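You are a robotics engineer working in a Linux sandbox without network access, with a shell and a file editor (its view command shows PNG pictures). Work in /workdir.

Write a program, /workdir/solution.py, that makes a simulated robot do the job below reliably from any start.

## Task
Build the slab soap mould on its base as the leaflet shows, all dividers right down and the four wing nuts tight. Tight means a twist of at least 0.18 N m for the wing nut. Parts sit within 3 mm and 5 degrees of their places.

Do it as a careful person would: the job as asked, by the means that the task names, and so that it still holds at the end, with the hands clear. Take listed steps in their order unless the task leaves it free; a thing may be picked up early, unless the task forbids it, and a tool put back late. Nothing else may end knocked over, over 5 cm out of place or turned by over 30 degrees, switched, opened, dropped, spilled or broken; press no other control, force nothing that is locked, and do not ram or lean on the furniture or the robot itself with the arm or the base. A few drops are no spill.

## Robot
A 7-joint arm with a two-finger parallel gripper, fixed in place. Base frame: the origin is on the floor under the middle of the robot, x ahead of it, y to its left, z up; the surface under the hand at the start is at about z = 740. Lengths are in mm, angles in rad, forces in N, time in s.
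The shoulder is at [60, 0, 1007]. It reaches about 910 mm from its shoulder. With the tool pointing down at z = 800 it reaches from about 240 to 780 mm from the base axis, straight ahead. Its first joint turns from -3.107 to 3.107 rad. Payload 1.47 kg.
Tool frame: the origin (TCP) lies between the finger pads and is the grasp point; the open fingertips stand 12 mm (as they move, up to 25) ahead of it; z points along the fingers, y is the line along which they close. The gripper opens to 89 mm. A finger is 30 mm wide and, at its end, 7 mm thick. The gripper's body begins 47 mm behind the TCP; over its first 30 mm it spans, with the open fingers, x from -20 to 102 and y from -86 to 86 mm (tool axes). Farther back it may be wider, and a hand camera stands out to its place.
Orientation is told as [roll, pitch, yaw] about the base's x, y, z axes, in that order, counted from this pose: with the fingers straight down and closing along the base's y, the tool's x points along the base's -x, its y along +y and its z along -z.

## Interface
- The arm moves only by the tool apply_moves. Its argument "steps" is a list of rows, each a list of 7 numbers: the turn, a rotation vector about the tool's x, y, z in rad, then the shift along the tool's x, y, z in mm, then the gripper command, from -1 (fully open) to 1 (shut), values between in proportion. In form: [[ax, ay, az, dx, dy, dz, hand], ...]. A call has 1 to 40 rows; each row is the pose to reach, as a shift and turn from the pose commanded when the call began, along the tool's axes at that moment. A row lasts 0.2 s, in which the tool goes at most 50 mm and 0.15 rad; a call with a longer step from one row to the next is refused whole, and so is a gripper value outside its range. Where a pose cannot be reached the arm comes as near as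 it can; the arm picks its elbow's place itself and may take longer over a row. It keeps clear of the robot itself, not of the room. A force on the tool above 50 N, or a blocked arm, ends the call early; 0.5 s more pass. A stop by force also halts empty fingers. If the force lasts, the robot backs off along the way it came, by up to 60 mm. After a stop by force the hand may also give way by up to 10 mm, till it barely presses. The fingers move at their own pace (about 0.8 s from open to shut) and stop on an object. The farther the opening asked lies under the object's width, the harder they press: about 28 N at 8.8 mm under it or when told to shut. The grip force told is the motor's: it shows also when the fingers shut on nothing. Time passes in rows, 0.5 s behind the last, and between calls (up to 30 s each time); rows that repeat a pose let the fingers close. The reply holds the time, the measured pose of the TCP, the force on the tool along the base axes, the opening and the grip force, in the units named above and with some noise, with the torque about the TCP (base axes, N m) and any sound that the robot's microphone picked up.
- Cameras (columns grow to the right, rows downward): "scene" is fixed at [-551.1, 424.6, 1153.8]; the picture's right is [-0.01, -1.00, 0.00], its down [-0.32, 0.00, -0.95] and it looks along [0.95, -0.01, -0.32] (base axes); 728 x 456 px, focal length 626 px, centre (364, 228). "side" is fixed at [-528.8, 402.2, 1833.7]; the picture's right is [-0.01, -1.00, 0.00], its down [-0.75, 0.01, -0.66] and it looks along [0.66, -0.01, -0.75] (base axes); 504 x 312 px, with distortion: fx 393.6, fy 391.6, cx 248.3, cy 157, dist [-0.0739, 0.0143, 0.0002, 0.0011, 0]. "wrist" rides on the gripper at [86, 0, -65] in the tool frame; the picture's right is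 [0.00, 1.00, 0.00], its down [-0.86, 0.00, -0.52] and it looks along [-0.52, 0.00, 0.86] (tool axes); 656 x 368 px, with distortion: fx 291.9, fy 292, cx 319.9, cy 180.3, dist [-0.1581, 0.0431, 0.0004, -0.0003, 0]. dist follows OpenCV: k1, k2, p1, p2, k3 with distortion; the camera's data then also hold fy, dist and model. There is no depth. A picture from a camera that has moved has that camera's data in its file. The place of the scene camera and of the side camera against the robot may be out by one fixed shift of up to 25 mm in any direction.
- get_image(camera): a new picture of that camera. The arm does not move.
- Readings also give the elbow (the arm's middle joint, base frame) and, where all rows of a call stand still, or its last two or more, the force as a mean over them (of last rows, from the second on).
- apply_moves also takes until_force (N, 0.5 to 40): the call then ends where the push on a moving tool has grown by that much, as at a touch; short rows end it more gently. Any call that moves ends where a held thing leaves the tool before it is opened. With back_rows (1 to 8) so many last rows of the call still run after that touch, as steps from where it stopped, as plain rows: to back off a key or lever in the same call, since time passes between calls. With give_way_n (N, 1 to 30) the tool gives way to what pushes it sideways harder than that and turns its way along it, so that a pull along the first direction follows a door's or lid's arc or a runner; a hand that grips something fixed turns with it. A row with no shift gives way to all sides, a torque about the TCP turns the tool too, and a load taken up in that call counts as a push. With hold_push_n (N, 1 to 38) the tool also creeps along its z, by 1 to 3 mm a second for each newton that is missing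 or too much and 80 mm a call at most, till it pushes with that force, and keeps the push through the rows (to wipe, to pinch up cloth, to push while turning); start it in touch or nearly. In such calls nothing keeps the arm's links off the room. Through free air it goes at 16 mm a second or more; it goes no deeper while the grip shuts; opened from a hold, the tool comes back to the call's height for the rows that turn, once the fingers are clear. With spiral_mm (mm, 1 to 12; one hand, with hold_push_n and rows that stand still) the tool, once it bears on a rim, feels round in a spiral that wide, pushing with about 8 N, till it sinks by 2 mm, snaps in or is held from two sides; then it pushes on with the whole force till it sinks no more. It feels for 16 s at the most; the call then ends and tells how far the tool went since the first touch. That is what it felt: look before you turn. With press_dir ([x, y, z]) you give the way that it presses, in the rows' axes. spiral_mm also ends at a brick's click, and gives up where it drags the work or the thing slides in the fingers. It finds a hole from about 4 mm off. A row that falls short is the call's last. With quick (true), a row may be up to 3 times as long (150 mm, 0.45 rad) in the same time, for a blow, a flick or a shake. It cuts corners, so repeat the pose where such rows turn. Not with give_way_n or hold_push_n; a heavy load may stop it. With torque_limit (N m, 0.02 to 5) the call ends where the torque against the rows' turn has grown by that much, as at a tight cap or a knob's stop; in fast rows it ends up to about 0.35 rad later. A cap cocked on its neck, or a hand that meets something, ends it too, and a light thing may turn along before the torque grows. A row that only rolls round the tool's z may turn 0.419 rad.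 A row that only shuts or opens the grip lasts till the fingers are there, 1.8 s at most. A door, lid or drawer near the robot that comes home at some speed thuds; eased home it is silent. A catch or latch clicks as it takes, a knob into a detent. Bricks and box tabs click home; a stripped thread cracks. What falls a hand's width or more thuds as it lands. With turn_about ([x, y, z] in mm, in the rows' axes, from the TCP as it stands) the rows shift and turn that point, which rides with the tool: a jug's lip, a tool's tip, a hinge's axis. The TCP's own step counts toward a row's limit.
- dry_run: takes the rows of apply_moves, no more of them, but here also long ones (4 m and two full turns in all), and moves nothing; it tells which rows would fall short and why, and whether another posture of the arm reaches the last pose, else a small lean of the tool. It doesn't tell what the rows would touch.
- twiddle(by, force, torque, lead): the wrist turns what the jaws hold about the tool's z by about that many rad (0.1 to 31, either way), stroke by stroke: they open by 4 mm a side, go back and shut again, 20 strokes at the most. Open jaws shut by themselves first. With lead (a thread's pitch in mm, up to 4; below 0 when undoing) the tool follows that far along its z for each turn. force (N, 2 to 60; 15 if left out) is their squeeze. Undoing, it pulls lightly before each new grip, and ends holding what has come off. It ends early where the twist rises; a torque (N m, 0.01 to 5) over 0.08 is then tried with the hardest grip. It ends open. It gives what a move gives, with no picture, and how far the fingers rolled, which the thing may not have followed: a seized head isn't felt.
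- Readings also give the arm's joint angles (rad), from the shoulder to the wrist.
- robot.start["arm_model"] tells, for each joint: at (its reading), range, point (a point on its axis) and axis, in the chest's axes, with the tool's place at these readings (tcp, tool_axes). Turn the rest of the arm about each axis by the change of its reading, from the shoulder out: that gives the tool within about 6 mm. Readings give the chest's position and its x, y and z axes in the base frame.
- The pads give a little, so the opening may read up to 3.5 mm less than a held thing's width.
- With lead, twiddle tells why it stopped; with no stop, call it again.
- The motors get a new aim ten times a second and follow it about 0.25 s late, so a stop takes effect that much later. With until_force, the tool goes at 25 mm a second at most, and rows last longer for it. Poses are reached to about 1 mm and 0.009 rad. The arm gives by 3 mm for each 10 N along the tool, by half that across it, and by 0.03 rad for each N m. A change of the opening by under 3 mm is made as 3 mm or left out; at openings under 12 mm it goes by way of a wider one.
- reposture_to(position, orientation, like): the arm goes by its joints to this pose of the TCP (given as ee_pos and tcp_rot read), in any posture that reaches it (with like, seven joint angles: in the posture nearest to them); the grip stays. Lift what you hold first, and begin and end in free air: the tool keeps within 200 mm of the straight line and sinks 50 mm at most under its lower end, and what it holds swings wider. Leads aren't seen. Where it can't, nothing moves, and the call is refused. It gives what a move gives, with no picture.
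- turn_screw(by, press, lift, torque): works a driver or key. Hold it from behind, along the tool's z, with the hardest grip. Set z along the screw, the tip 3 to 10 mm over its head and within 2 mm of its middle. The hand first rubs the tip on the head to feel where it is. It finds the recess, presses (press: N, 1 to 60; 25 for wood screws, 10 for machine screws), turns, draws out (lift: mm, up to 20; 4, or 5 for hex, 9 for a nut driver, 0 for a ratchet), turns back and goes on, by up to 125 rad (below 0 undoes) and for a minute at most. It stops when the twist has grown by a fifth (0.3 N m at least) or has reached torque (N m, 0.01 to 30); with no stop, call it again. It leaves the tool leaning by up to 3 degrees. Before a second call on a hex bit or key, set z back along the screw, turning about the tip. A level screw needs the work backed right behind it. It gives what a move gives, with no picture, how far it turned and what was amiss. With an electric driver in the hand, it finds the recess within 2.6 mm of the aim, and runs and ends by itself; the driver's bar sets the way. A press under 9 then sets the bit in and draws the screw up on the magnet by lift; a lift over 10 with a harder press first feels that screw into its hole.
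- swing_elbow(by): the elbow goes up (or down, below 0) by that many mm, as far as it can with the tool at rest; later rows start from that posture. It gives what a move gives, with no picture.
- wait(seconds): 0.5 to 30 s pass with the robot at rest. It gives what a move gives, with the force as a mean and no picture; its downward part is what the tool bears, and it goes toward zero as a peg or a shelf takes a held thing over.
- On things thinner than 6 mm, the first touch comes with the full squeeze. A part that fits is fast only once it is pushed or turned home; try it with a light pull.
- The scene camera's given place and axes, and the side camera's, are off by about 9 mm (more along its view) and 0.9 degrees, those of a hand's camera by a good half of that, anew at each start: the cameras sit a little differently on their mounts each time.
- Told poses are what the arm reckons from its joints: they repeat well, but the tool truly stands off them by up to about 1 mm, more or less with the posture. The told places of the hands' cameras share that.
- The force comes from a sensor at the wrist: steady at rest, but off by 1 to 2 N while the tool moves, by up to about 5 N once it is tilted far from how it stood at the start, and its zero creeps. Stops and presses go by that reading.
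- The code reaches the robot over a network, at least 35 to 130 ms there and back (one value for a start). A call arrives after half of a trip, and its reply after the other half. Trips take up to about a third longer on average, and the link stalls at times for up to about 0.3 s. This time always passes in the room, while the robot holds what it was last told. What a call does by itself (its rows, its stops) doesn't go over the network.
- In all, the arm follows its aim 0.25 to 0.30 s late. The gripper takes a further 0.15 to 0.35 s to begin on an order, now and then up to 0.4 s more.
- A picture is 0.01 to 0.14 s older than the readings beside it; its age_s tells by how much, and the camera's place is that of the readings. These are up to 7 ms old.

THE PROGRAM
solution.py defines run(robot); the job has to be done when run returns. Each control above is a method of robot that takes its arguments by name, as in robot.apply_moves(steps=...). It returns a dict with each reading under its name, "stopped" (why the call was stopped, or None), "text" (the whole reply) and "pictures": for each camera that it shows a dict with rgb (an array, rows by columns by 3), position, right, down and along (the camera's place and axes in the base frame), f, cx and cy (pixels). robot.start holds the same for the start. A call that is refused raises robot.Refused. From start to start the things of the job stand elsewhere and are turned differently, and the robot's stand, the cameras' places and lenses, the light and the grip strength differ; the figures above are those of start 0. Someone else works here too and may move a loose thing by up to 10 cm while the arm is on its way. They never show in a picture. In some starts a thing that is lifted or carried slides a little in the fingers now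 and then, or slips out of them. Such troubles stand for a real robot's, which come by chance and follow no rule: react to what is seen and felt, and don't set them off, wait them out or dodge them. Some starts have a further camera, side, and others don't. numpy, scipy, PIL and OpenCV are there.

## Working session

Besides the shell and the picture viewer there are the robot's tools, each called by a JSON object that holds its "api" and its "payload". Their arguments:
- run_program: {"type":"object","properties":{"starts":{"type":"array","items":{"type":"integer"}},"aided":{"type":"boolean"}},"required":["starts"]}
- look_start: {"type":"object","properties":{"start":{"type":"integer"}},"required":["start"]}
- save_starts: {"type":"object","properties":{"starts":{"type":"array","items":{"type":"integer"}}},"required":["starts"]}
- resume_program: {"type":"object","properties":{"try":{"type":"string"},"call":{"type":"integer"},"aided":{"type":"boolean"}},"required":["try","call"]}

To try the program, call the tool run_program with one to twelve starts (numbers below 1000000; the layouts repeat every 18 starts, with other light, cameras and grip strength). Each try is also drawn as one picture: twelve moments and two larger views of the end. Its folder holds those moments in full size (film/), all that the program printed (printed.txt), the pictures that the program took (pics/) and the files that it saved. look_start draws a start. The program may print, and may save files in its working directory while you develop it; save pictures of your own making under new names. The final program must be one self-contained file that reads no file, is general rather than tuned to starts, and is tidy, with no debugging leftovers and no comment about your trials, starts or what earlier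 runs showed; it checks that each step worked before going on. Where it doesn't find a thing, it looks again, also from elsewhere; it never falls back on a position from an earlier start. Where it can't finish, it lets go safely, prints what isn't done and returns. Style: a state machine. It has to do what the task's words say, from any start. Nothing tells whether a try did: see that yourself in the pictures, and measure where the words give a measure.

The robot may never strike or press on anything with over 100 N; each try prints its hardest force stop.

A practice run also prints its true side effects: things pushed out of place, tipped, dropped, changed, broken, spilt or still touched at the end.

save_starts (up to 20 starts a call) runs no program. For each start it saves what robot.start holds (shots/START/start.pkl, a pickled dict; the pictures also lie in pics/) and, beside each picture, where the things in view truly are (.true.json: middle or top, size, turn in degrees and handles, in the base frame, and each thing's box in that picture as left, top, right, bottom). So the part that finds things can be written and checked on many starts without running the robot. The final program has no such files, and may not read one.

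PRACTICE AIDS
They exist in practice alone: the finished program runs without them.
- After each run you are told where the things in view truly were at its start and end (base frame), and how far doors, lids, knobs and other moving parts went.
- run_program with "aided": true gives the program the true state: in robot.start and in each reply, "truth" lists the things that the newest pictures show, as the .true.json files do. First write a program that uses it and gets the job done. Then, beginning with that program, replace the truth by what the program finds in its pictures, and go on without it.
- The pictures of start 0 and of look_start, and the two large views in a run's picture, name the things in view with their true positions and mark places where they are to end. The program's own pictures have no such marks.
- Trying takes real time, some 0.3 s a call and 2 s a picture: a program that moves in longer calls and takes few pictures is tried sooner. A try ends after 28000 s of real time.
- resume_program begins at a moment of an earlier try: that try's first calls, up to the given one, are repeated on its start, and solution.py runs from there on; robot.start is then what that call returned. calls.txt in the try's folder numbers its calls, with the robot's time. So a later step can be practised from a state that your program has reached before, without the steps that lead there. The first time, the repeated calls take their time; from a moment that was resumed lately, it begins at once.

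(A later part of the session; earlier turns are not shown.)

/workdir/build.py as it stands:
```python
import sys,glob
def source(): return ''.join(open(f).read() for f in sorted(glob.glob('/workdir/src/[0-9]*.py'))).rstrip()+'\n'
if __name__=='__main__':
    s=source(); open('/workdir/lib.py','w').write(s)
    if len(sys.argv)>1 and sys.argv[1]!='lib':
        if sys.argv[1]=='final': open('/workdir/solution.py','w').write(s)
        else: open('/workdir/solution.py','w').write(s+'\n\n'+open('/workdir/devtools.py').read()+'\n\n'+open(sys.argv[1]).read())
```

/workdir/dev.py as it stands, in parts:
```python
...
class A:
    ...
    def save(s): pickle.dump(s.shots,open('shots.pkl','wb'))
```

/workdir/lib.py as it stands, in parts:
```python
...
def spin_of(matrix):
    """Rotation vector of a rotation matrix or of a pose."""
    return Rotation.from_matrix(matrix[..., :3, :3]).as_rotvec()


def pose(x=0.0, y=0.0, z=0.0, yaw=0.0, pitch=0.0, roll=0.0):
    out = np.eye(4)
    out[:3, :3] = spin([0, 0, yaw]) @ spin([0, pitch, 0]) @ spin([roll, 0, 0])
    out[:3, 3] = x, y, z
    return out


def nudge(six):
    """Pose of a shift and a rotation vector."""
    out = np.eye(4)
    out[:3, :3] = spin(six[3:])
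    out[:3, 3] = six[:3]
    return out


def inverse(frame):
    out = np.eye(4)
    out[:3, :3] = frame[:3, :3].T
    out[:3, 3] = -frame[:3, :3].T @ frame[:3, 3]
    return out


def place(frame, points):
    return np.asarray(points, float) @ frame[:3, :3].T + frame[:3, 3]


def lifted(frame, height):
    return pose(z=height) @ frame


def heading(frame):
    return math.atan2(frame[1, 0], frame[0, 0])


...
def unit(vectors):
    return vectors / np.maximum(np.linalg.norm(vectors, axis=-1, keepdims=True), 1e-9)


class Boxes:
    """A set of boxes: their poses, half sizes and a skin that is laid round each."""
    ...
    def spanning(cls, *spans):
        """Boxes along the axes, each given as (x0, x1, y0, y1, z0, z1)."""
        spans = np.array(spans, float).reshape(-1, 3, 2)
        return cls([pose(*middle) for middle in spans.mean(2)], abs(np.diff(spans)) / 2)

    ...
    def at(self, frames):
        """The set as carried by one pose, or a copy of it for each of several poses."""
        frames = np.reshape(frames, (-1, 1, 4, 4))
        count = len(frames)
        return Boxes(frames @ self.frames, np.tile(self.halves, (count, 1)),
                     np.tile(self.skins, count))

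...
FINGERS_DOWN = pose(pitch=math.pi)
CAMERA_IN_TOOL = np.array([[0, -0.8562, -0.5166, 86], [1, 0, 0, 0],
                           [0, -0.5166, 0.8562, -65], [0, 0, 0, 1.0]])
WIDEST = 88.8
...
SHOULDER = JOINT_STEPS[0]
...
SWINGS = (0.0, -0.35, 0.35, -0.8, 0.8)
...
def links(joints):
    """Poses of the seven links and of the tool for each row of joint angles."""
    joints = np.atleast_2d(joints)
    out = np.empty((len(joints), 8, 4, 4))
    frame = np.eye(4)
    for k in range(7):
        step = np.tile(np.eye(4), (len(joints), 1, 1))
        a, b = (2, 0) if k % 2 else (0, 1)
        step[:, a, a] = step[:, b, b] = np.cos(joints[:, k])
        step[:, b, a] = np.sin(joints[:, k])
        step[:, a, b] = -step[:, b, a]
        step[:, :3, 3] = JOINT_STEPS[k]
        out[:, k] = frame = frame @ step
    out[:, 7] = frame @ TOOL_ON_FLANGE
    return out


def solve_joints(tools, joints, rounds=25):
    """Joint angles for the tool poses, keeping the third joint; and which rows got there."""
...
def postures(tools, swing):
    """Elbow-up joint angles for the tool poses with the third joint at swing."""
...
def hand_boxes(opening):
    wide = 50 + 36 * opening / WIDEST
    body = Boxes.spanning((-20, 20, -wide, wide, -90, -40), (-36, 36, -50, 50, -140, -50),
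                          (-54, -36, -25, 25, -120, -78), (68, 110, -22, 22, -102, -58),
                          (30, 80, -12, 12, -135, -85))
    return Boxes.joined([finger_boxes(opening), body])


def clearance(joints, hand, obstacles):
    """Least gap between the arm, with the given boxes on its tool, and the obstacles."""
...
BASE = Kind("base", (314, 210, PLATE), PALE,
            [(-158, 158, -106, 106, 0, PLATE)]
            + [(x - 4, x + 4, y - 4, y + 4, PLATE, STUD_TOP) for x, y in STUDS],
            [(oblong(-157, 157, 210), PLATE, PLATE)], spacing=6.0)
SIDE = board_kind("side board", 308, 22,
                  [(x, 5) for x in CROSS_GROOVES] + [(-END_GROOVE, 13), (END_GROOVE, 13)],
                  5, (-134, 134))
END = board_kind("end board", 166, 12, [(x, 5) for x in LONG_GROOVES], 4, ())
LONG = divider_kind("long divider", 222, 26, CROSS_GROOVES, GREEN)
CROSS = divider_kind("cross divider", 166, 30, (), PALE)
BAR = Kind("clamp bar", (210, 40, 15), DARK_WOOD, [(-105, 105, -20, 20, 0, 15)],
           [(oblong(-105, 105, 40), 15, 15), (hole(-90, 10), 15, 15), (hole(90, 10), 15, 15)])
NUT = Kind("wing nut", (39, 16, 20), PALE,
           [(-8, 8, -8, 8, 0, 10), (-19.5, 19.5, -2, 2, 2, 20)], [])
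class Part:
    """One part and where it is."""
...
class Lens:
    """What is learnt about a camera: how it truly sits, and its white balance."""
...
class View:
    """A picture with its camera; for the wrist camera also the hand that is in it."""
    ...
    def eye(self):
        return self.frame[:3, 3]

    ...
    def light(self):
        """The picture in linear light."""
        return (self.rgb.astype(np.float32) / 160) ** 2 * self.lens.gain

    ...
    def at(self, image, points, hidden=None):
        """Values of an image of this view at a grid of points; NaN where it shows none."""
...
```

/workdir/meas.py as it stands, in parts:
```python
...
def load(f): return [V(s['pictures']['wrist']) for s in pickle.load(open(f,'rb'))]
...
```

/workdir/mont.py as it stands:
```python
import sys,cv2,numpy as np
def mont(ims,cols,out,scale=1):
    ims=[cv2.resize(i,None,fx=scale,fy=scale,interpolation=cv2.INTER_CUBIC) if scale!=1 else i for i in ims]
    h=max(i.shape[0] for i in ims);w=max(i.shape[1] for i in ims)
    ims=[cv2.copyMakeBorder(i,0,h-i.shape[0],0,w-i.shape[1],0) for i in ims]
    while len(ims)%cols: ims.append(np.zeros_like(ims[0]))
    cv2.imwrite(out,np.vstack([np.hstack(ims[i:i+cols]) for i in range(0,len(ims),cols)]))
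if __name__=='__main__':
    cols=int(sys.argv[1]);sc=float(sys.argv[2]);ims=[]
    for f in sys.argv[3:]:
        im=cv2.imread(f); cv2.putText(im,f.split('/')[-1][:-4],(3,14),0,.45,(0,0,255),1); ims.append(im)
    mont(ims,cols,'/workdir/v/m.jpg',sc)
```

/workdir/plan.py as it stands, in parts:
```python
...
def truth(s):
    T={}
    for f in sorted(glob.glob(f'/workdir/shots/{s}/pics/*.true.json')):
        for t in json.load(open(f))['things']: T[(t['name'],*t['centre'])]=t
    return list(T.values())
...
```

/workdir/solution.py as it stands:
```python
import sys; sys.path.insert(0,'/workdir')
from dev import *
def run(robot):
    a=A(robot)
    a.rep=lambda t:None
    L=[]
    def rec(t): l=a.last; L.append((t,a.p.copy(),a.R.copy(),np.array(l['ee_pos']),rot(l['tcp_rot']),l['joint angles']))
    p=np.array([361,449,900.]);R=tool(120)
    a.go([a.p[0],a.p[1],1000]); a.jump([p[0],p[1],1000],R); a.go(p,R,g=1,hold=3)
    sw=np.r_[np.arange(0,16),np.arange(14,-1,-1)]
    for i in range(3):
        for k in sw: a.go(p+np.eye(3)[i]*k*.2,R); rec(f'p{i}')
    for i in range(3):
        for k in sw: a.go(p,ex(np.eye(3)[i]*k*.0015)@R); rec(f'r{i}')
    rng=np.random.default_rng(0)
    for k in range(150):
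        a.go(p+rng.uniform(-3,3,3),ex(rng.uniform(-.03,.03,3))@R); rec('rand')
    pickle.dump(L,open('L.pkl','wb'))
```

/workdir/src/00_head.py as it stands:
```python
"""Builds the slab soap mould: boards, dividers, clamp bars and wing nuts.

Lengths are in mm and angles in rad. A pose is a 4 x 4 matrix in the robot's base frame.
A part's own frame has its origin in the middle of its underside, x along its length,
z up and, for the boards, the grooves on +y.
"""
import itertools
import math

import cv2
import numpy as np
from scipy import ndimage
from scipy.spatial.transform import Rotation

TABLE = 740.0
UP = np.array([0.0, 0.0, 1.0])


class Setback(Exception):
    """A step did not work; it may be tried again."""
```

```bash
cd /workdir; cat > t2.py <<'E'
from t1 import *
from mont import mont
ims=[];ims2=[]
for s in range(18):
    st=pickle.load(open(f'shots/{s}/start.pkl','rb'))
    v=View(st['pictures']['scene'],Lens()); L=v.light.reshape(-1,3); g=L.sum(1); w=np.median(L[g>np.percentile(g,60)],0); v.lens.gain=np.float32(1/w)
    L=cv2.GaussianBlur(v.light,(0,0),1)+.01
    a=np.log(L[...,2]/L[...,0]); b=np.log(L[...,2]/L[...,1])
    X,Y=np.meshgrid(np.arange(1100,-400,-4.),np.arange(1200,-700,-4.),indexing='ij'); P=np.dstack([X,Y,X*0+740])
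    m=(a>.75)&(b>.35)
    print(s,w.round(2),np.median(a[m]).round(2),np.median(b[m]).round(2),np.median(L[m],0).round(2),v.eye.round())
    im=np.nan_to_num(v.at(np.clip(L**.5*150,0,255),P))[...,::-1].astype(np.uint8).copy(); mm=np.nan_to_num(v.at(m,P))>.5; im[mm]=(255,0,0); cv2.circle(im,(300,275),3,(0,0,255),-1); ims.append(im)
mont(ims,5,'v/m.jpg',.8)
E
python3 t2.py
```

```text
0 [0.71 0.65 0.57] 0.89 0.45 [0.19 0.3  0.47] [-551.  425. 1154.]
1 [0.89 0.8  0.65] 0.9 0.47 [0.17 0.26 0.41] [-818.  789. 1162.]
2 [0.65 0.58 0.48] 0.86 0.44 [0.2  0.31 0.48] [-394.  741. 1092.]
3 [1.04 1.   0.93] 0.87 0.44 [0.17 0.26 0.4 ] [-578.  369. 1231.]
4 [1.12 0.99 0.84] 0.81 0.4 [0.2  0.3  0.44] [-354.  849. 1110.]
5 [0.72 0.67 0.59] 0.85 0.44 [0.17 0.26 0.4 ] [-170. 1132. 1119.]
6 [0.65 0.6  0.5 ] 0.88 0.45 [0.18 0.28 0.43] [-830.  613. 1116.]
7 [0.7  0.6  0.51] 0.84 0.42 [0.19 0.29 0.44] [-438.  881. 1158.]
8 [0.81 0.71 0.58] 0.87 0.45 [0.17 0.26 0.41] [-526.  435. 1227.]
9 [0.98 0.86 0.69] 0.89 0.47 [0.19 0.29 0.46] [-810.  797. 1125.]
10 [1.04 0.95 0.81] 0.84 0.44 [0.21 0.31 0.48] [  47.  953. 1086.]
11 [0.58 0.73 0.78] 0.9 0.45 [0.2  0.32 0.51] [-411.  712. 1271.]
12 [1.   0.94 0.82] 0.81 0.41 [0.2  0.31 0.46] [-377.  634. 1253.]
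13 [1.01 0.87 0.69] 0.83 0.44 [0.18 0.26 0.41] [-447.  869. 1262.]
14 [0.93 0.89 0.77] 0.87 0.47 [0.16 0.25 0.4 ] [-448.  611. 1254.]
15 [0.65 0.67 0.59] 0.88 0.45 [0.19 0.29 0.46] [-429.  801. 1052.]
16 [0.84 0.75 0.64] 0.8 0.41 [0.16 0.24 0.36] [-504.  712. 1182.]
17 [0.9  0.79 0.68] 0.85 0.43 [0.18 0.27 0.42] [-778.  840. 1270.]
```

View /workdir/v/m.jpg

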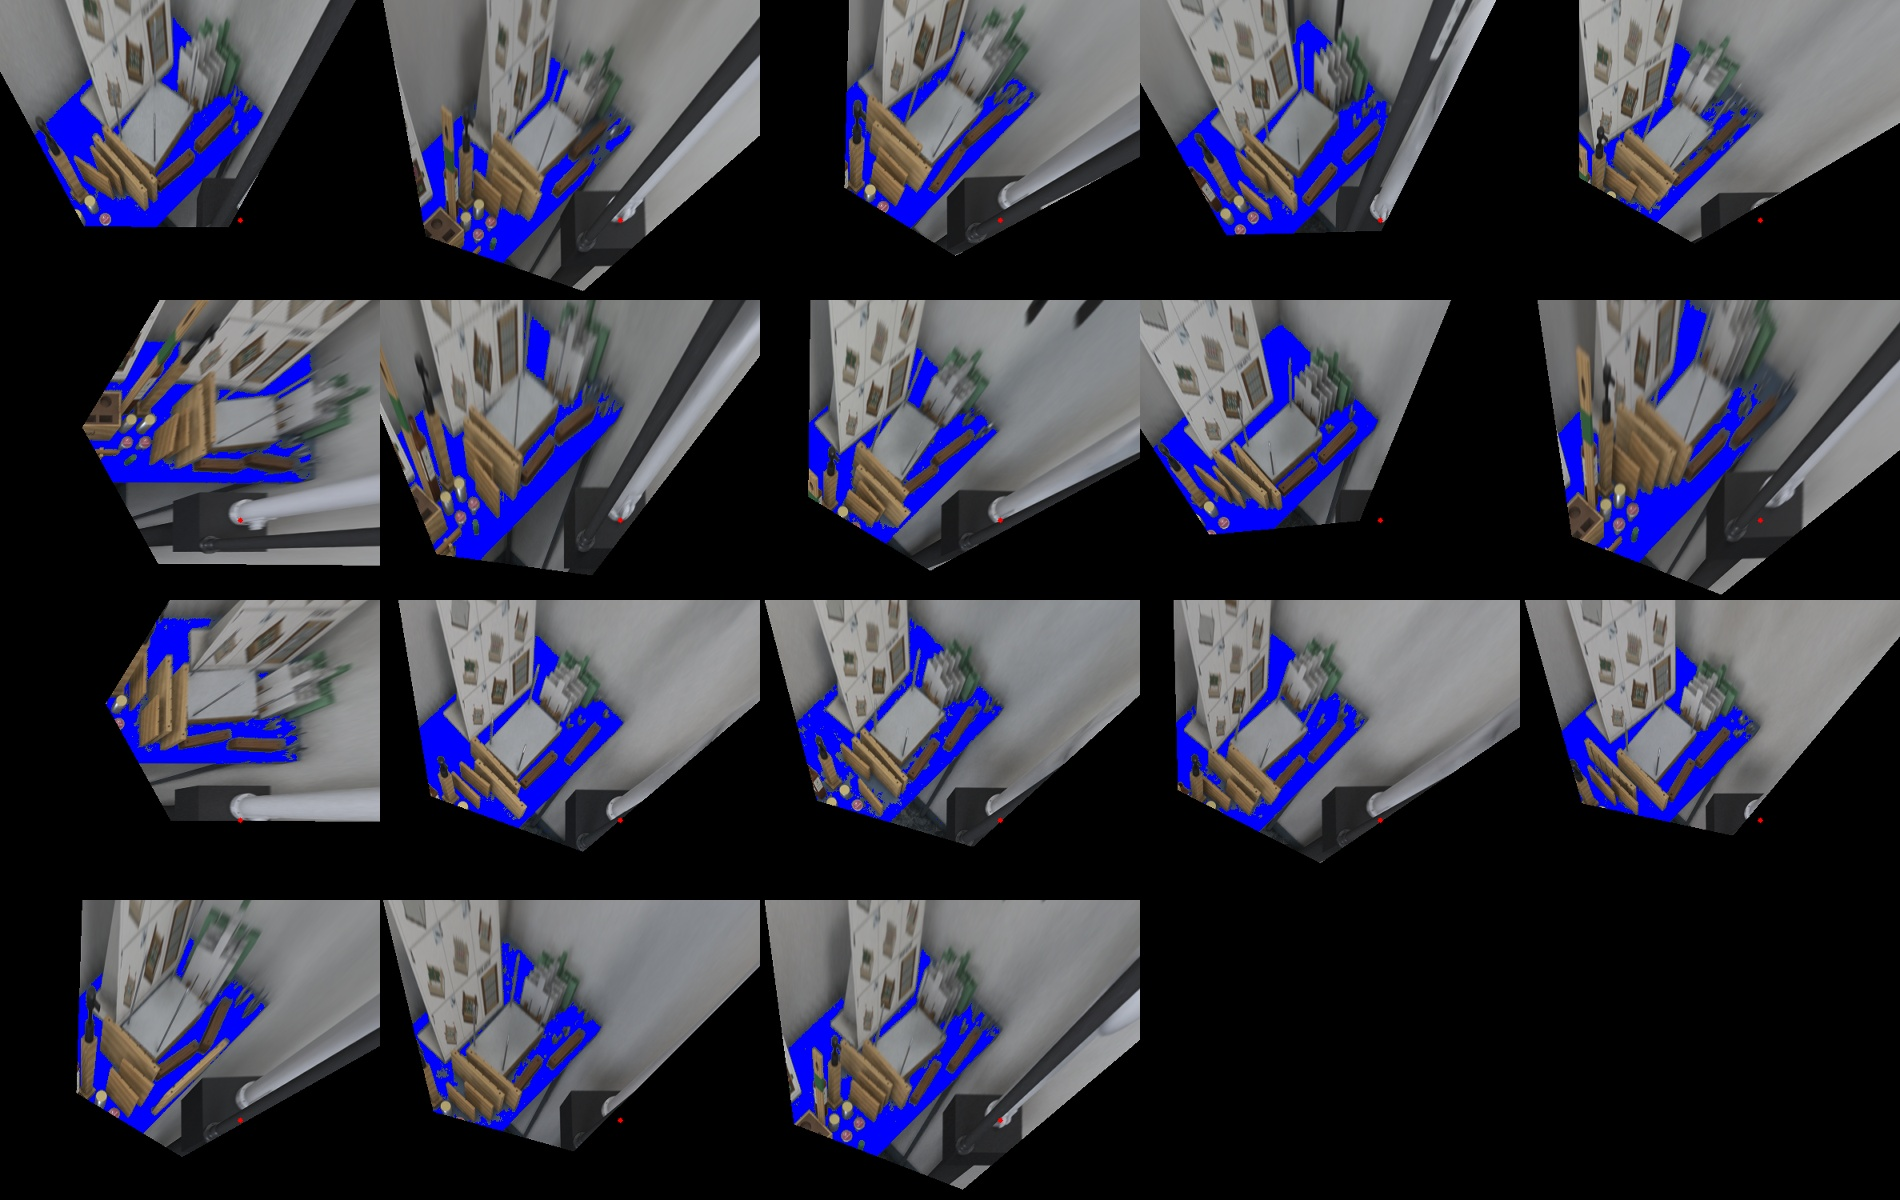

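```bash
cd /workdir/src; cat > 60_arm.py <<'E'
# ---------------------------------------------------------------- moving the arm

def best_posture(tools, hand, obstacles, room):
    """Joint angles for a row of tool poses, all with one swing of the elbow, or None."""
    best, best_worth = None, -math.inf
    for swing in SWINGS:
        joints, reached = postures(tools, swing)
        if not reached.all() or abs(np.diff(joints, axis=0)).max(initial=0) > 2.5:
            continue
        gap = clearance(joints, hand, obstacles).min()
        worth = min(gap, 30) - 10 * abs(swing) - 60 * max(abs(joints[:, 6]).max() - 2.7, 0)
        if gap >= room and worth > best_worth:
            best, best_worth = joints, worth
        if best_worth > 29:
            break
    return best


def plan_route(start, goal, hand, obstacles):
    """Joint waypoints from start to goal that keep away from the obstacles, or None."""
    ends = np.array([start, goal])
    end_gaps = clearance(ends, hand, obstacles)
    end_tools = links(ends)[:, 7]

    def length(a, b):
        return np.linalg.norm((a - b) * [500, 500, 200, 350, 150, 200, 110], axis=-1)

    def is_free(a, b):
        joints = np.linspace(a, b, int(length(a, b) / 15) + 2)
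        needed = (end_gaps - 2 + 0.15 * length(joints[:, None], ends)).min(1)
        return (clearance(joints, hand, obstacles) >= np.minimum(needed, 30)).all()

    if is_free(start, goal):
        return [goal]
    tools, seeds = [], []
    for tool, joints in zip(end_tools, ends):
        inward = unit(np.r_[SHOULDER[:2] - tool[:2, 3], 0])
        for rise, back in ((50, 0), (120, 0), (60, 40), (120, 80), (200, 120), (60, 160)):
            tools.append(pose(*(inward * back + UP * rise)) @ tool)
            seeds.append(joints)
    near_ends, reached = solve_joints(np.array(tools), seeds)
    tucked = [[bearing, -0.3, 0, 1.9, 0, 1.54, roll]
              for bearing in np.linspace(-0.6, 1.8, 7) for roll in (start[6], goal[6])]
    nodes = np.concatenate([near_ends[reached], tucked])
    nodes = np.concatenate([ends, nodes[clearance(nodes, hand, obstacles) > 12]])
    queue, done = [(0.0, [0])], set()
    while queue:
        cost, path = heapq.heappop(queue)
        here = path[-1]
        if here in done or (here and not is_free(nodes[path[-2]], nodes[here])):
            continue
        if here == 1:
            return list(nodes[path[1:]])
        done.add(here)
        for k in set(range(len(nodes))) - done:
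            heapq.heappush(queue, (cost + length(nodes[here], nodes[k]) + 100, path + [k]))
    return None


class Arm:
    """The robot's controls in terms of poses, with its newest readings."""

    def __init__(self, robot):
        self.robot = robot
        self.lens = Lens()
        self.read(robot.start)
        self.aim = self.tool.copy()
        self.opening = self.width

    def read(self, reply):
        roll, pitch, yaw = reply["tcp_rot"]
        self.tool = pose(*reply["ee_pos"], yaw, pitch, roll) @ FINGERS_DOWN
        self.joints = np.array(reply["joint angles"])
        self.force, self.torque = np.array(reply["ft_force"]), np.array(reply["torque"])
        self.width, self.stopped = reply["grip_width"], reply["stopped"]

    def follow(self, poses, **options):
        """Takes the tool through the poses, a row each. Tells whether it got to the end."""
        shut = min(max(1 - 2 * self.opening / WIDEST, -1), 1)
        shifts = [inverse(self.aim) @ frame for frame in poses]
        rows = [[*map(float, spin_of(shift)), *map(float, shift[:3, 3]), shut] for shift in shifts]
        self.read(self.robot.apply_moves(steps=rows, **options))
        start, self.aim = self.aim, poses[-1]
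        if self.stopped:
            way = unit(self.aim[:3, 3] - start[:3, 3])
            self.aim = pose(*(way * (way @ (self.tool[:3, 3] - self.aim[:3, 3])))) @ self.aim
        miss = inverse(self.aim) @ self.tool
        if np.linalg.norm(miss[:3, 3]) > 12 or np.linalg.norm(spin_of(miss)) > 0.04:
            self.aim = self.tool.copy()
            return False
        return not self.stopped

    def glide(self, goal, step=25.0, turn=0.12, **options):
        """Takes the tool to the goal along a straight line."""
        shift = inverse(self.aim) @ goal
        six = np.r_[shift[:3, 3], spin_of(shift)]
        count = int(max(np.linalg.norm(six[:3]) / step, np.linalg.norm(six[3:]) / turn)) + 1
        poses = [self.aim @ nudge(six * k / count) for k in range(1, count + 1)]
        return all(self.follow(poses[k:k + 40], **options) for k in range(0, count, 40))

    def rise(self, height, **options):
        return self.glide(lifted(self.aim, height), **options)

    def set_opening(self, opening):
        self.opening = opening
        self.follow([self.aim] * 2)

    def travel(self, goal, hand, obstacles):
        """Goes to the goal's joint angles round the obstacles."""
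        route = plan_route(self.joints, goal, hand, obstacles)
        if route is None:
            raise Setback("no clear way for the arm")
        for start, end in zip([self.joints] + route, route):
            count = int(abs(end - start)[:6].max() / 0.9) + 1
            for joints in np.linspace(start, end, count + 1)[1:]:
                self.repose(joints)

    def repose(self, joints):
        goal = links(joints)[0, 7]
        angles = Rotation.from_matrix((goal @ FINGERS_DOWN)[:3, :3]).as_euler("xyz")
        self.read(self.robot.reposture_to(position=goal[:3, 3].tolist(),
                                          orientation=angles.tolist(), like=joints.tolist()))
        self.aim = self.tool.copy() if self.stopped else goal
        if self.stopped:
            raise Setback(f"the arm was stopped on its way ({self.stopped})")

    def rest(self, seconds=0.5):
        self.read(self.robot.wait(seconds=seconds))

    def picture(self):
        self.rest()
        picture = self.robot.get_image(camera="wrist")["pictures"]["wrist"]
        return View(picture, self.lens, self.tool, max(self.width, 0))


E
sed -i 's/^import itertools/import heapq\nimport itertools/' 00_head.py
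cat > 50_finding.py <<'E'
# ---------------------------------------------------------------- finding things

BENCH_DEPTH = 700.0
WALL_GAP = 18.0


def balance_on_brightest(views):
    """Sets a first white balance: the brighter pixels are mostly wall, paper and base."""
    light = np.concatenate([view.light[::3, ::3].reshape(-1, 3) for view in views])
    total = light.sum(1)
    views[0].lens.gain /= np.median(light[total > np.percentile(total, 70)], 0)


def bench_colour(view):
    """Mask of the pixels that have the blue of the bench."""
    red, green, blue = np.moveaxis(cv2.GaussianBlur(view.light, (0, 0), 0.8) + 0.004, -1, 0)
    return (blue > 1.75 * red) & (blue > 1.3 * green) & (blue > 0.03)


def level_grid(frame, x0, x1, y0, y1, cell, height=0.0):
    """Points of a level grid in the frame; its columns run along x and its rows along y."""
    x, y = np.meshgrid(np.arange(x0, x1, cell), np.arange(y0, y1, cell))
    return place(frame, np.dstack([x, y, np.full_like(x, height)]))


def find_bench(views):
    """Pose of the bench: origin at its near right corner, x to the right, y to the back."""
    grid = level_grid(pose(z=TABLE), -400, 1150, -700, 1150, 3.0)
    seen = np.array([view.at(bench_colour(view), grid) for view in views])
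    blue = (np.nan_to_num(seen) > 0.5).any(0)
    blue = ndimage.binary_opening(blue, iterations=2)
    labels, _ = ndimage.label(ndimage.binary_dilation(blue, iterations=8))
    sizes = np.bincount(labels[blue], minlength=2)
    if sizes.max() < 3000:
        return None
    points = grid[blue & (labels == sizes.argmax())][:, :2]
    best = (0, None)
    for yaw in np.radians(np.arange(-180, 45, 0.5)):
        depth = points @ [-math.sin(yaw), math.cos(yaw)]
        front = np.partition(depth, 20)[20]
        on_edge = (depth < front + 12).sum()
        if front > 100 and on_edge > best[0]:
            right = np.sort(points @ [math.cos(yaw), math.sin(yaw)])[-10]
            best = (on_edge, pose(z=TABLE, yaw=yaw) @ pose(right, front))
    return best[1]


def aimed_at(point, distance, yaw, pitch):
    """Tool pose whose camera looks at the point; the camera stands out towards yaw.

    The pitch swings the fingertips towards the camera's side: at 0.54 it looks straight down.
    """
    tool = pose(yaw=yaw + math.pi, pitch=pitch) @ FINGERS_DOWN
    camera = tool @ CAMERA_IN_TOOL
    return pose(*(point - distance * camera[:3, 2] - camera[:3, 3])) @ tool


E
cd ..; cat > devtools.py <<'E'
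# ================= dev only
import pickle, time, os, json, sys
np.set_printoptions(precision=2, suppress=True, linewidth=190)
KINDS={'mould base':BASE,'side board':SIDE,'end board':END,'long divider':LONG,'cross divider':CROSS,'clamp bar':BAR,'wing nut':NUT}
def parts_of(T):
    return [Part(KINDS[t['name']],pose(*t['centre'][:2],t['foot_top_z'][0],np.radians(t['yaw']+90*(t['name']=='clamp bar')))) for t in T if t['name'] in KINDS]
class Spy:
    def __init__(s,robot,verbose=True):
        s.r=robot; s.start=robot.start; s.Refused=robot.Refused; s.n=0; s.verbose=verbose; s.last=robot.start; s.t0=time.time()
    def __getattr__(s,name):
        f=getattr(s.r,name)
        def call(**k):
            s.n+=1; t=time.time()
            try: r=f(**k)
            except s.Refused as e:
                print(f'#{s.n} {name} REFUSED {e}'); raise
            if 'truth' in r: s.truth=r['truth']
            if name!='get_image': s.last=r
            if s.verbose and name not in('get_image','wait','dry_run'):
                o={a:b for a,b in k.items() if a not in('steps','position','orientation','like')}
                x=[l for l in r['text'].split('\n') if not any(l.startswith(a) for a in ('time_s','ee_pos','tcp_rot','ft_force','torque','grip_','joint angles','elbow','chest','mean force'))]
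                print(f"#{s.n} {name[:6]} n={len(k.get('steps',[]))} {o or ''} t={r['time_s']:.0f} ({time.time()-t:.1f}) p={r['ee_pos']} r={r['tcp_rot']} F={r['ft_force']} M={r['torque']} w={r['grip_width']} {r['grip_force']} q={np.round(r['joint angles'],2)}",' '.join(x)[:300])
            return r
        return call
def fmt(f): return f'({f[0,3]:.2f},{f[1,3]:.2f},{f[2,3]:.2f} | {1000*spin_of(f).round(4)})'
E
cat > x_survey.py <<'E'
def run(robot):
    robot=Spy(robot); arm=Arm(robot)
    fixed=[View(robot.start['pictures']['scene'],Lens())]
    balance_on_brightest(fixed)
    bench=find_bench(fixed); print(bench)
    obst=Boxes.spanning((WALL_GAP-40,500,-1500,1200,-800,1500),(-2500,500,BENCH_DEPTH,1200,-800,1500),(-2500,0,0,BENCH_DEPTH,-40,150),(-2500,0,250,BENCH_DEPTH,-40,275)).at(bench)
    hand=hand_boxes(WIDEST); print('start gap',clearance(arm.joints,hand,obst))
    views=[]
    h=heading(bench)
    for x,y,dist,yaw,pitch in [(-130,200,420,0,.54),(-260,260,420,0,.54),(-420,240,420,0,.45),(-300,230,440,90,.54),(-480,300,440,90,.6),(-660,220,440,90,.54),(-480,240,420,180,.54),(-620,240,420,180,.54),(-760,220,420,180,.54),(-900,220,440,180,.7)]:
        T=aimed_at(place(bench,[x,y,0]),dist,h+math.radians(yaw),pitch)
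        q=best_posture(T,hand,obst,15)
        if q is None: print('skip',x,y,yaw); continue
        try: arm.travel(q[0],hand,obst)
        except (Setback,robot.Refused) as e: print('FAIL',e); continue
        print('qerr',abs(arm.joints-q[0]).max())
        views.append(arm.picture())
    pickle.dump([(v.__dict__|{'lens':None,'hand':None}) for v in views],open('views.pkl','wb')); np.save('bench.npy',bench)
    print('real',time.time()-robot.t0)
E
python3 build.py x_survey.py; python3 - <<'E'
import sys; sys.path.insert(0,'/workdir')
from t1 import *
for s in range(18):
    st=pickle.load(open(f'shots/{s}/start.pkl','rb')); V=[View(st['pictures']['scene'],Lens())]; balance_on_brightest(V); t=time.time(); b=find_bench(V)
    P=parts_of(truth(s)); ib=inverse(b)
    obst=Boxes.spanning((WALL_GAP-40,500,-1500,1200,-800,1500),(-2500,500,BENCH_DEPTH,1200,-800,1500),(-2500,0,0,BENCH_DEPTH,-40,150),(-2500,0,250,BENCH_DEPTH,-40,275)).at(b)
    print(s,round(np.degrees(heading(b)),1),ib[:2,3].round(),[(ib@p.frame)[:2,3].round() for p in P if p.kind in(BASE,END,LONG)],clearance(st['joint angles'],hand_boxes(88),obst).round(),round(time.time()-t,1))
E
```

```text
0 -45.0 [-467. -272.] [array([-529.,  301.]), array([-832.,  288.]), array([-892.,  308.]), array([-173.,  296.]), array([-141.,  294.])] [55.] 0.2
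1 -45.0 [-375. -264.] [array([-378.,  280.]), array([-708.,  220.]), array([-781.,  272.]), array([-52., 281.]), array([-21., 281.])] [-81.] 0.1
2 -44.0 [-585. -293.] [array([-551.,  233.]), array([-869.,  233.]), array([-923.,  206.]), array([-207.,  251.]), array([-176.,  247.])] [80.] 0.1
3 -45.5 [-445. -257.] [array([-464.,  314.]), array([-773.,  316.]), array([-855.,  211.]), array([-121.,  358.]), array([-89., 352.])] [80.] 0.1
4 -44.5 [-379. -360.] [array([-406.,  257.]), array([-718.,  188.]), array([-766.,  284.]), array([-71., 358.]), array([-38., 362.])] [-42.] 0.1
5 -90.5 [-361. -182.] [array([-422.,  300.]), array([-753.,  224.]), array([-811.,  199.]), array([-78., 356.]), array([-46., 358.])] [26.] 0.1
6 -45.0 [-420. -357.] [array([-448.,  316.]), array([-767.,  255.]), array([-812.,  161.]), array([-67., 315.]), array([-35., 322.])] [23.] 0.2
7 -40.0 [-349. -297.] [array([-409.,  335.]), array([-743.,  265.]), array([-793.,  273.]), array([-40., 306.]), array([ -8., 304.])] [53.] 0.1
8 -45.0 [-348. -342.] [array([-448.,  272.]), array([-779.,  280.]), array([-823.,  344.]), array([-124.,  303.]), array([-93., 303.])] [80.] 0.1
9 -44.0 [-573. -290.] [array([-571.,  276.]), array([-881.,  252.]), array([-959.,  289.]), array([-220.,  294.]), array([-191.,  280.])] [80.] 0.2
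10 -90.0 [-292. -284.] [array([-449.,  286.]), array([-781.,  149.]), array([-833.,  323.]), array([-111.,  302.]), array([-80., 309.])] [-2.] 0.1
11 -45.0 [-359. -327.] [array([-427.,  293.]), array([-741.,  301.]), array([-806.,  294.]), array([-78., 305.]), array([-46., 305.])] [-18.] 0.1
12 -39.5 [-457. -345.] [array([-407.,  306.]), array([-720.,  367.]), array([-805.,  204.]), array([-71., 274.]), array([-41., 264.])] [80.] 0.2
13 -44.0 [-317. -393.] [array([-421.,  285.]), array([-743.,  176.]), array([-810.,  268.]), array([-46., 323.]), array([-14., 317.])] [8.] 0.2
14 -44.0 [-333. -318.] [array([-395.,  308.]), array([-707.,  241.]), array([-744.,  351.]), array([-41., 285.]), array([ -9., 286.])] [11.] 0.1
15 -44.5 [-508. -302.] [array([-512.,  280.]), array([-832.,  168.]), array([-901.,  175.]), array([-172.,  292.]), array([-141.,  300.])] [66.] 0.1
16 -41.0 [-297. -371.] [array([-361.,  299.]), array([-695.,  194.]), array([-754.,  250.]), array([-16., 298.]), array([ 16., 298.])] [80.] 0.1
17 -40.5 [-364. -285.] [array([-389.,  319.]), array([-703.,  296.]), array([-755.,  290.]), array([-37., 341.]), array([ -6., 334.])] [80.] 0.1
```

```bash
cd /workdir; sed -i 's/WALL_GAP-40/WALL_GAP-10/' x_survey.py; sed -i 's/robot=Spy(robot); arm/robot=Spy(robot,False); arm/; s/; print(bench)//; s/^        print(.qerr.,abs(arm.joints-q\[0\]).max())/        if abs(arm.joints-q[0]).max()>.03: print("qerr",arm.joints,q[0])/' x_survey.py; python3 build.py x_survey.py
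```

```text
(no output)
```

{"api": "run_program", "payload": {"starts": [1,4], "aided": true}}

```text
start 1: the program ran to its end; ended at 46 s after 39 calls; force stops 0; side effects: none; picture: runs/009_start1/film.png
truly, at the start (base frame, mm): mould base middle [383.0, 386.0, 791.0], turned -45.0 degrees; side board middle [220.0, 528.0, 765.0], turned -137.0 degrees; end board middle [107.0, 577.0, 765.0], turned -130.0 degrees; clamp bar middle [222.0, 239.0, 747.0], turned 45.0 degrees; side board middle [139.0, 543.0, 765.0], turned -136.0 degrees; end board middle [92.0, 666.0, 765.0], turned -135.0 degrees; clamp bar middle [413.0, 150.0, 747.0], turned 44.0 degrees; long divider middle [614.0, 157.0, 779.0], turned 45.0 degrees; long divider middle [636.0, 134.0, 779.0], turned 45.0 degrees; cross divider middle [523.0, 247.0, 779.0], turned 45.0 degrees; cross divider middle [546.0, 225.0, 779.0], turned 45.0 degrees; cross divider middle [569.0, 202.0, 779.0], turned 45.0 degrees; cross divider middle [591.0, 180.0, 779.0], turned 45.0 degrees; wing nut middle [445.0, 30.0, 748.0], turned -23.0 degrees; wing nut middle [473.0, -14.0, 750.0], turned 30.0 degrees; wing nut middle [532.0, 18.0, 750.0], turned 37.0 degrees
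truly, at the end (base frame, mm): mould base middle [383.0, 386.0, 791.0], turned -45.0 degrees; side board middle [220.0, 528.0, 765.0], turned -137.0 degrees; end board middle [107.0, 577.0, 765.0], turned -130.0 degrees; clamp bar middle [222.0, 239.0, 747.0], turned 45.0 degrees; side board middle [139.0, 543.0, 765.0], turned -136.0 degrees; end board middle [92.0, 666.0, 765.0], turned -135.0 degrees; clamp bar middle [413.0, 150.0, 747.0], turned 44.0 degrees; long divider middle [614.0, 157.0, 779.0], turned 45.0 degrees; long divider middle [636.0, 134.0, 779.0], turned 45.0 degrees; cross divider middle [523.0, 247.0, 779.0], turned 45.0 degrees; cross divider middle [546.0, 225.0, 779.0], turned 45.0 degrees; cross divider middle [569.0, 202.0, 779.0], turned 45.0 degrees; cross divider middle [591.0, 180.0, 779.0], turned 45.0 degrees; wing nut middle [445.0, 30.0, 748.0], turned -23.0 degrees; wing nut middle [473.0, -14.0, 750.0], turned 30.0 degrees; wing nut middle [532.0, 18.0, 750.0], turned 37.0 degrees
start gap [-51.51]
qerr [ 0.75  0.04  0.21  1.79 -0.54  1.44  1.86] [ 0.97  0.04  0.    1.79 -0.54  1.43  1.86]
qerr [ 1.15  0.09  0.05  1.69 -0.41  1.56  2.03] [ 1.2   0.09  0.    1.69 -0.41  1.56  2.03]
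qerr [ 1.11 -0.37  0.04  2.32 -0.32  0.65  0.57] [ 1.16 -0.37  0.    2.32 -0.34  0.65  0.59]
qerr [ 0.8  -0.06 -0.04  1.92  0.56  1.33 -1.74] [ 0.76 -0.06  0.    1.92  0.56  1.33 -1.74]
qerr [ 0.93 -0.    0.14  1.89  0.57  1.15 -1.49] [ 1.08  0.    0.    1.88  0.57  1.15 -1.49]
qerr [ 1.3   0.13  0.06  1.75  0.53  1.01 -1.23] [ 1.36  0.13  0.    1.75  0.53  1.01 -1.23]
qerr [ 1.41  0.26  0.06  1.64  0.67  0.9  -1.23] [ 1.46  0.25  0.    1.64  0.7   0.9  -1.24]
real 18.477274417877197

start 4: the program ran to its end; ended at 0 s after 0 calls; force stops 0; side effects: none; picture: runs/009_start4/film.png
truly, at the start (base frame, mm): mould base middle [413.0, 459.0, 791.0], turned -45.0 degrees; side board middle [281.0, 594.0, 765.0], turned -135.0 degrees; end board middle [142.0, 628.0, 765.0], turned -136.0 degrees; clamp bar middle [284.0, 366.0, 747.0], turned 42.0 degrees; side board middle [231.0, 629.0, 765.0], turned -131.0 degrees; end board middle [175.0, 731.0, 765.0], turned -127.0 degrees; clamp bar middle [449.0, 202.0, 747.0], turned 45.0 degrees; long divider middle [723.0, 296.0, 779.0], turned 53.0 degrees; long divider middle [749.0, 276.0, 779.0], turned 53.0 degrees; cross divider middle [621.0, 373.0, 779.0], turned 53.0 degrees; cross divider middle [647.0, 354.0, 779.0], turned 53.0 degrees; cross divider middle [672.0, 334.0, 779.0], turned 53.0 degrees; cross divider middle [698.0, 315.0, 779.0], turned 53.0 degrees; wing nut middle [603.0, 171.0, 750.0], turned 60.0 degrees; wing nut middle [598.0, 38.0, 750.0], turned 48.0 degrees; wing nut middle [613.0, 100.0, 750.0], turned 47.0 degrees
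truly, at the end (base frame, mm): mould base middle [413.0, 459.0, 791.0], turned -45.0 degrees; side board middle [281.0, 594.0, 765.0], turned -135.0 degrees; end board middle [142.0, 628.0, 765.0], turned -136.0 degrees; clamp bar middle [284.0, 366.0, 747.0], turned 42.0 degrees; side board middle [231.0, 629.0, 765.0], turned -131.0 degrees; end board middle [175.0, 731.0, 765.0], turned -127.0 degrees; clamp bar middle [449.0, 202.0, 747.0], turned 45.0 degrees; long divider middle [723.0, 296.0, 779.0], turned 53.0 degrees; long divider middle [749.0, 276.0, 779.0], turned 53.0 degrees; cross divider middle [621.0, 373.0, 779.0], turned 53.0 degrees; cross divider middle [647.0, 354.0, 779.0], turned 53.0 degrees; cross divider middle [672.0, 334.0, 779.0], turned 53.0 degrees; cross divider middle [698.0, 315.0, 779.0], turned 53.0 degrees; wing nut middle [603.0, 171.0, 750.0], turned 60.0 degrees; wing nut middle [598.0, 38.0, 750.0], turned 48.0 degrees; wing nut middle [613.0, 100.0, 750.0], turned 47.0 degrees
start gap [-12.27]
FAIL no clear way for the arm
FAIL no clear way for the arm
FAIL no clear way for the arm
FAIL no clear way for the arm
FAIL no clear way for the arm
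FAIL no clear way for the arm
FAIL no clear way for the arm
FAIL no clear way for the arm
FAIL no clear way for the arm
FAIL no clear way for the arm
real 1.2844316959381104
```

```bash
cd /workdir; python3 - <<'E'
s=open('x_survey.py').read()
s=s.replace("    views=[]\n","""    x,y,z=(inverse(bench)@arm.tool)[:3,3]
    arm.glide(pose(*(bench[:3,0]*min(-220-x,0)+UP*max(320-z,0)))@arm.aim); print('then',clearance(arm.joints,hand,obst),arm.joints)
    views=[]
""").replace('>.03: print("qerr"','>.3: print("qerr"')
open('x_survey.py','w').write(s)
E
python3 build.py x_survey.py
```

```text
(no output)
```

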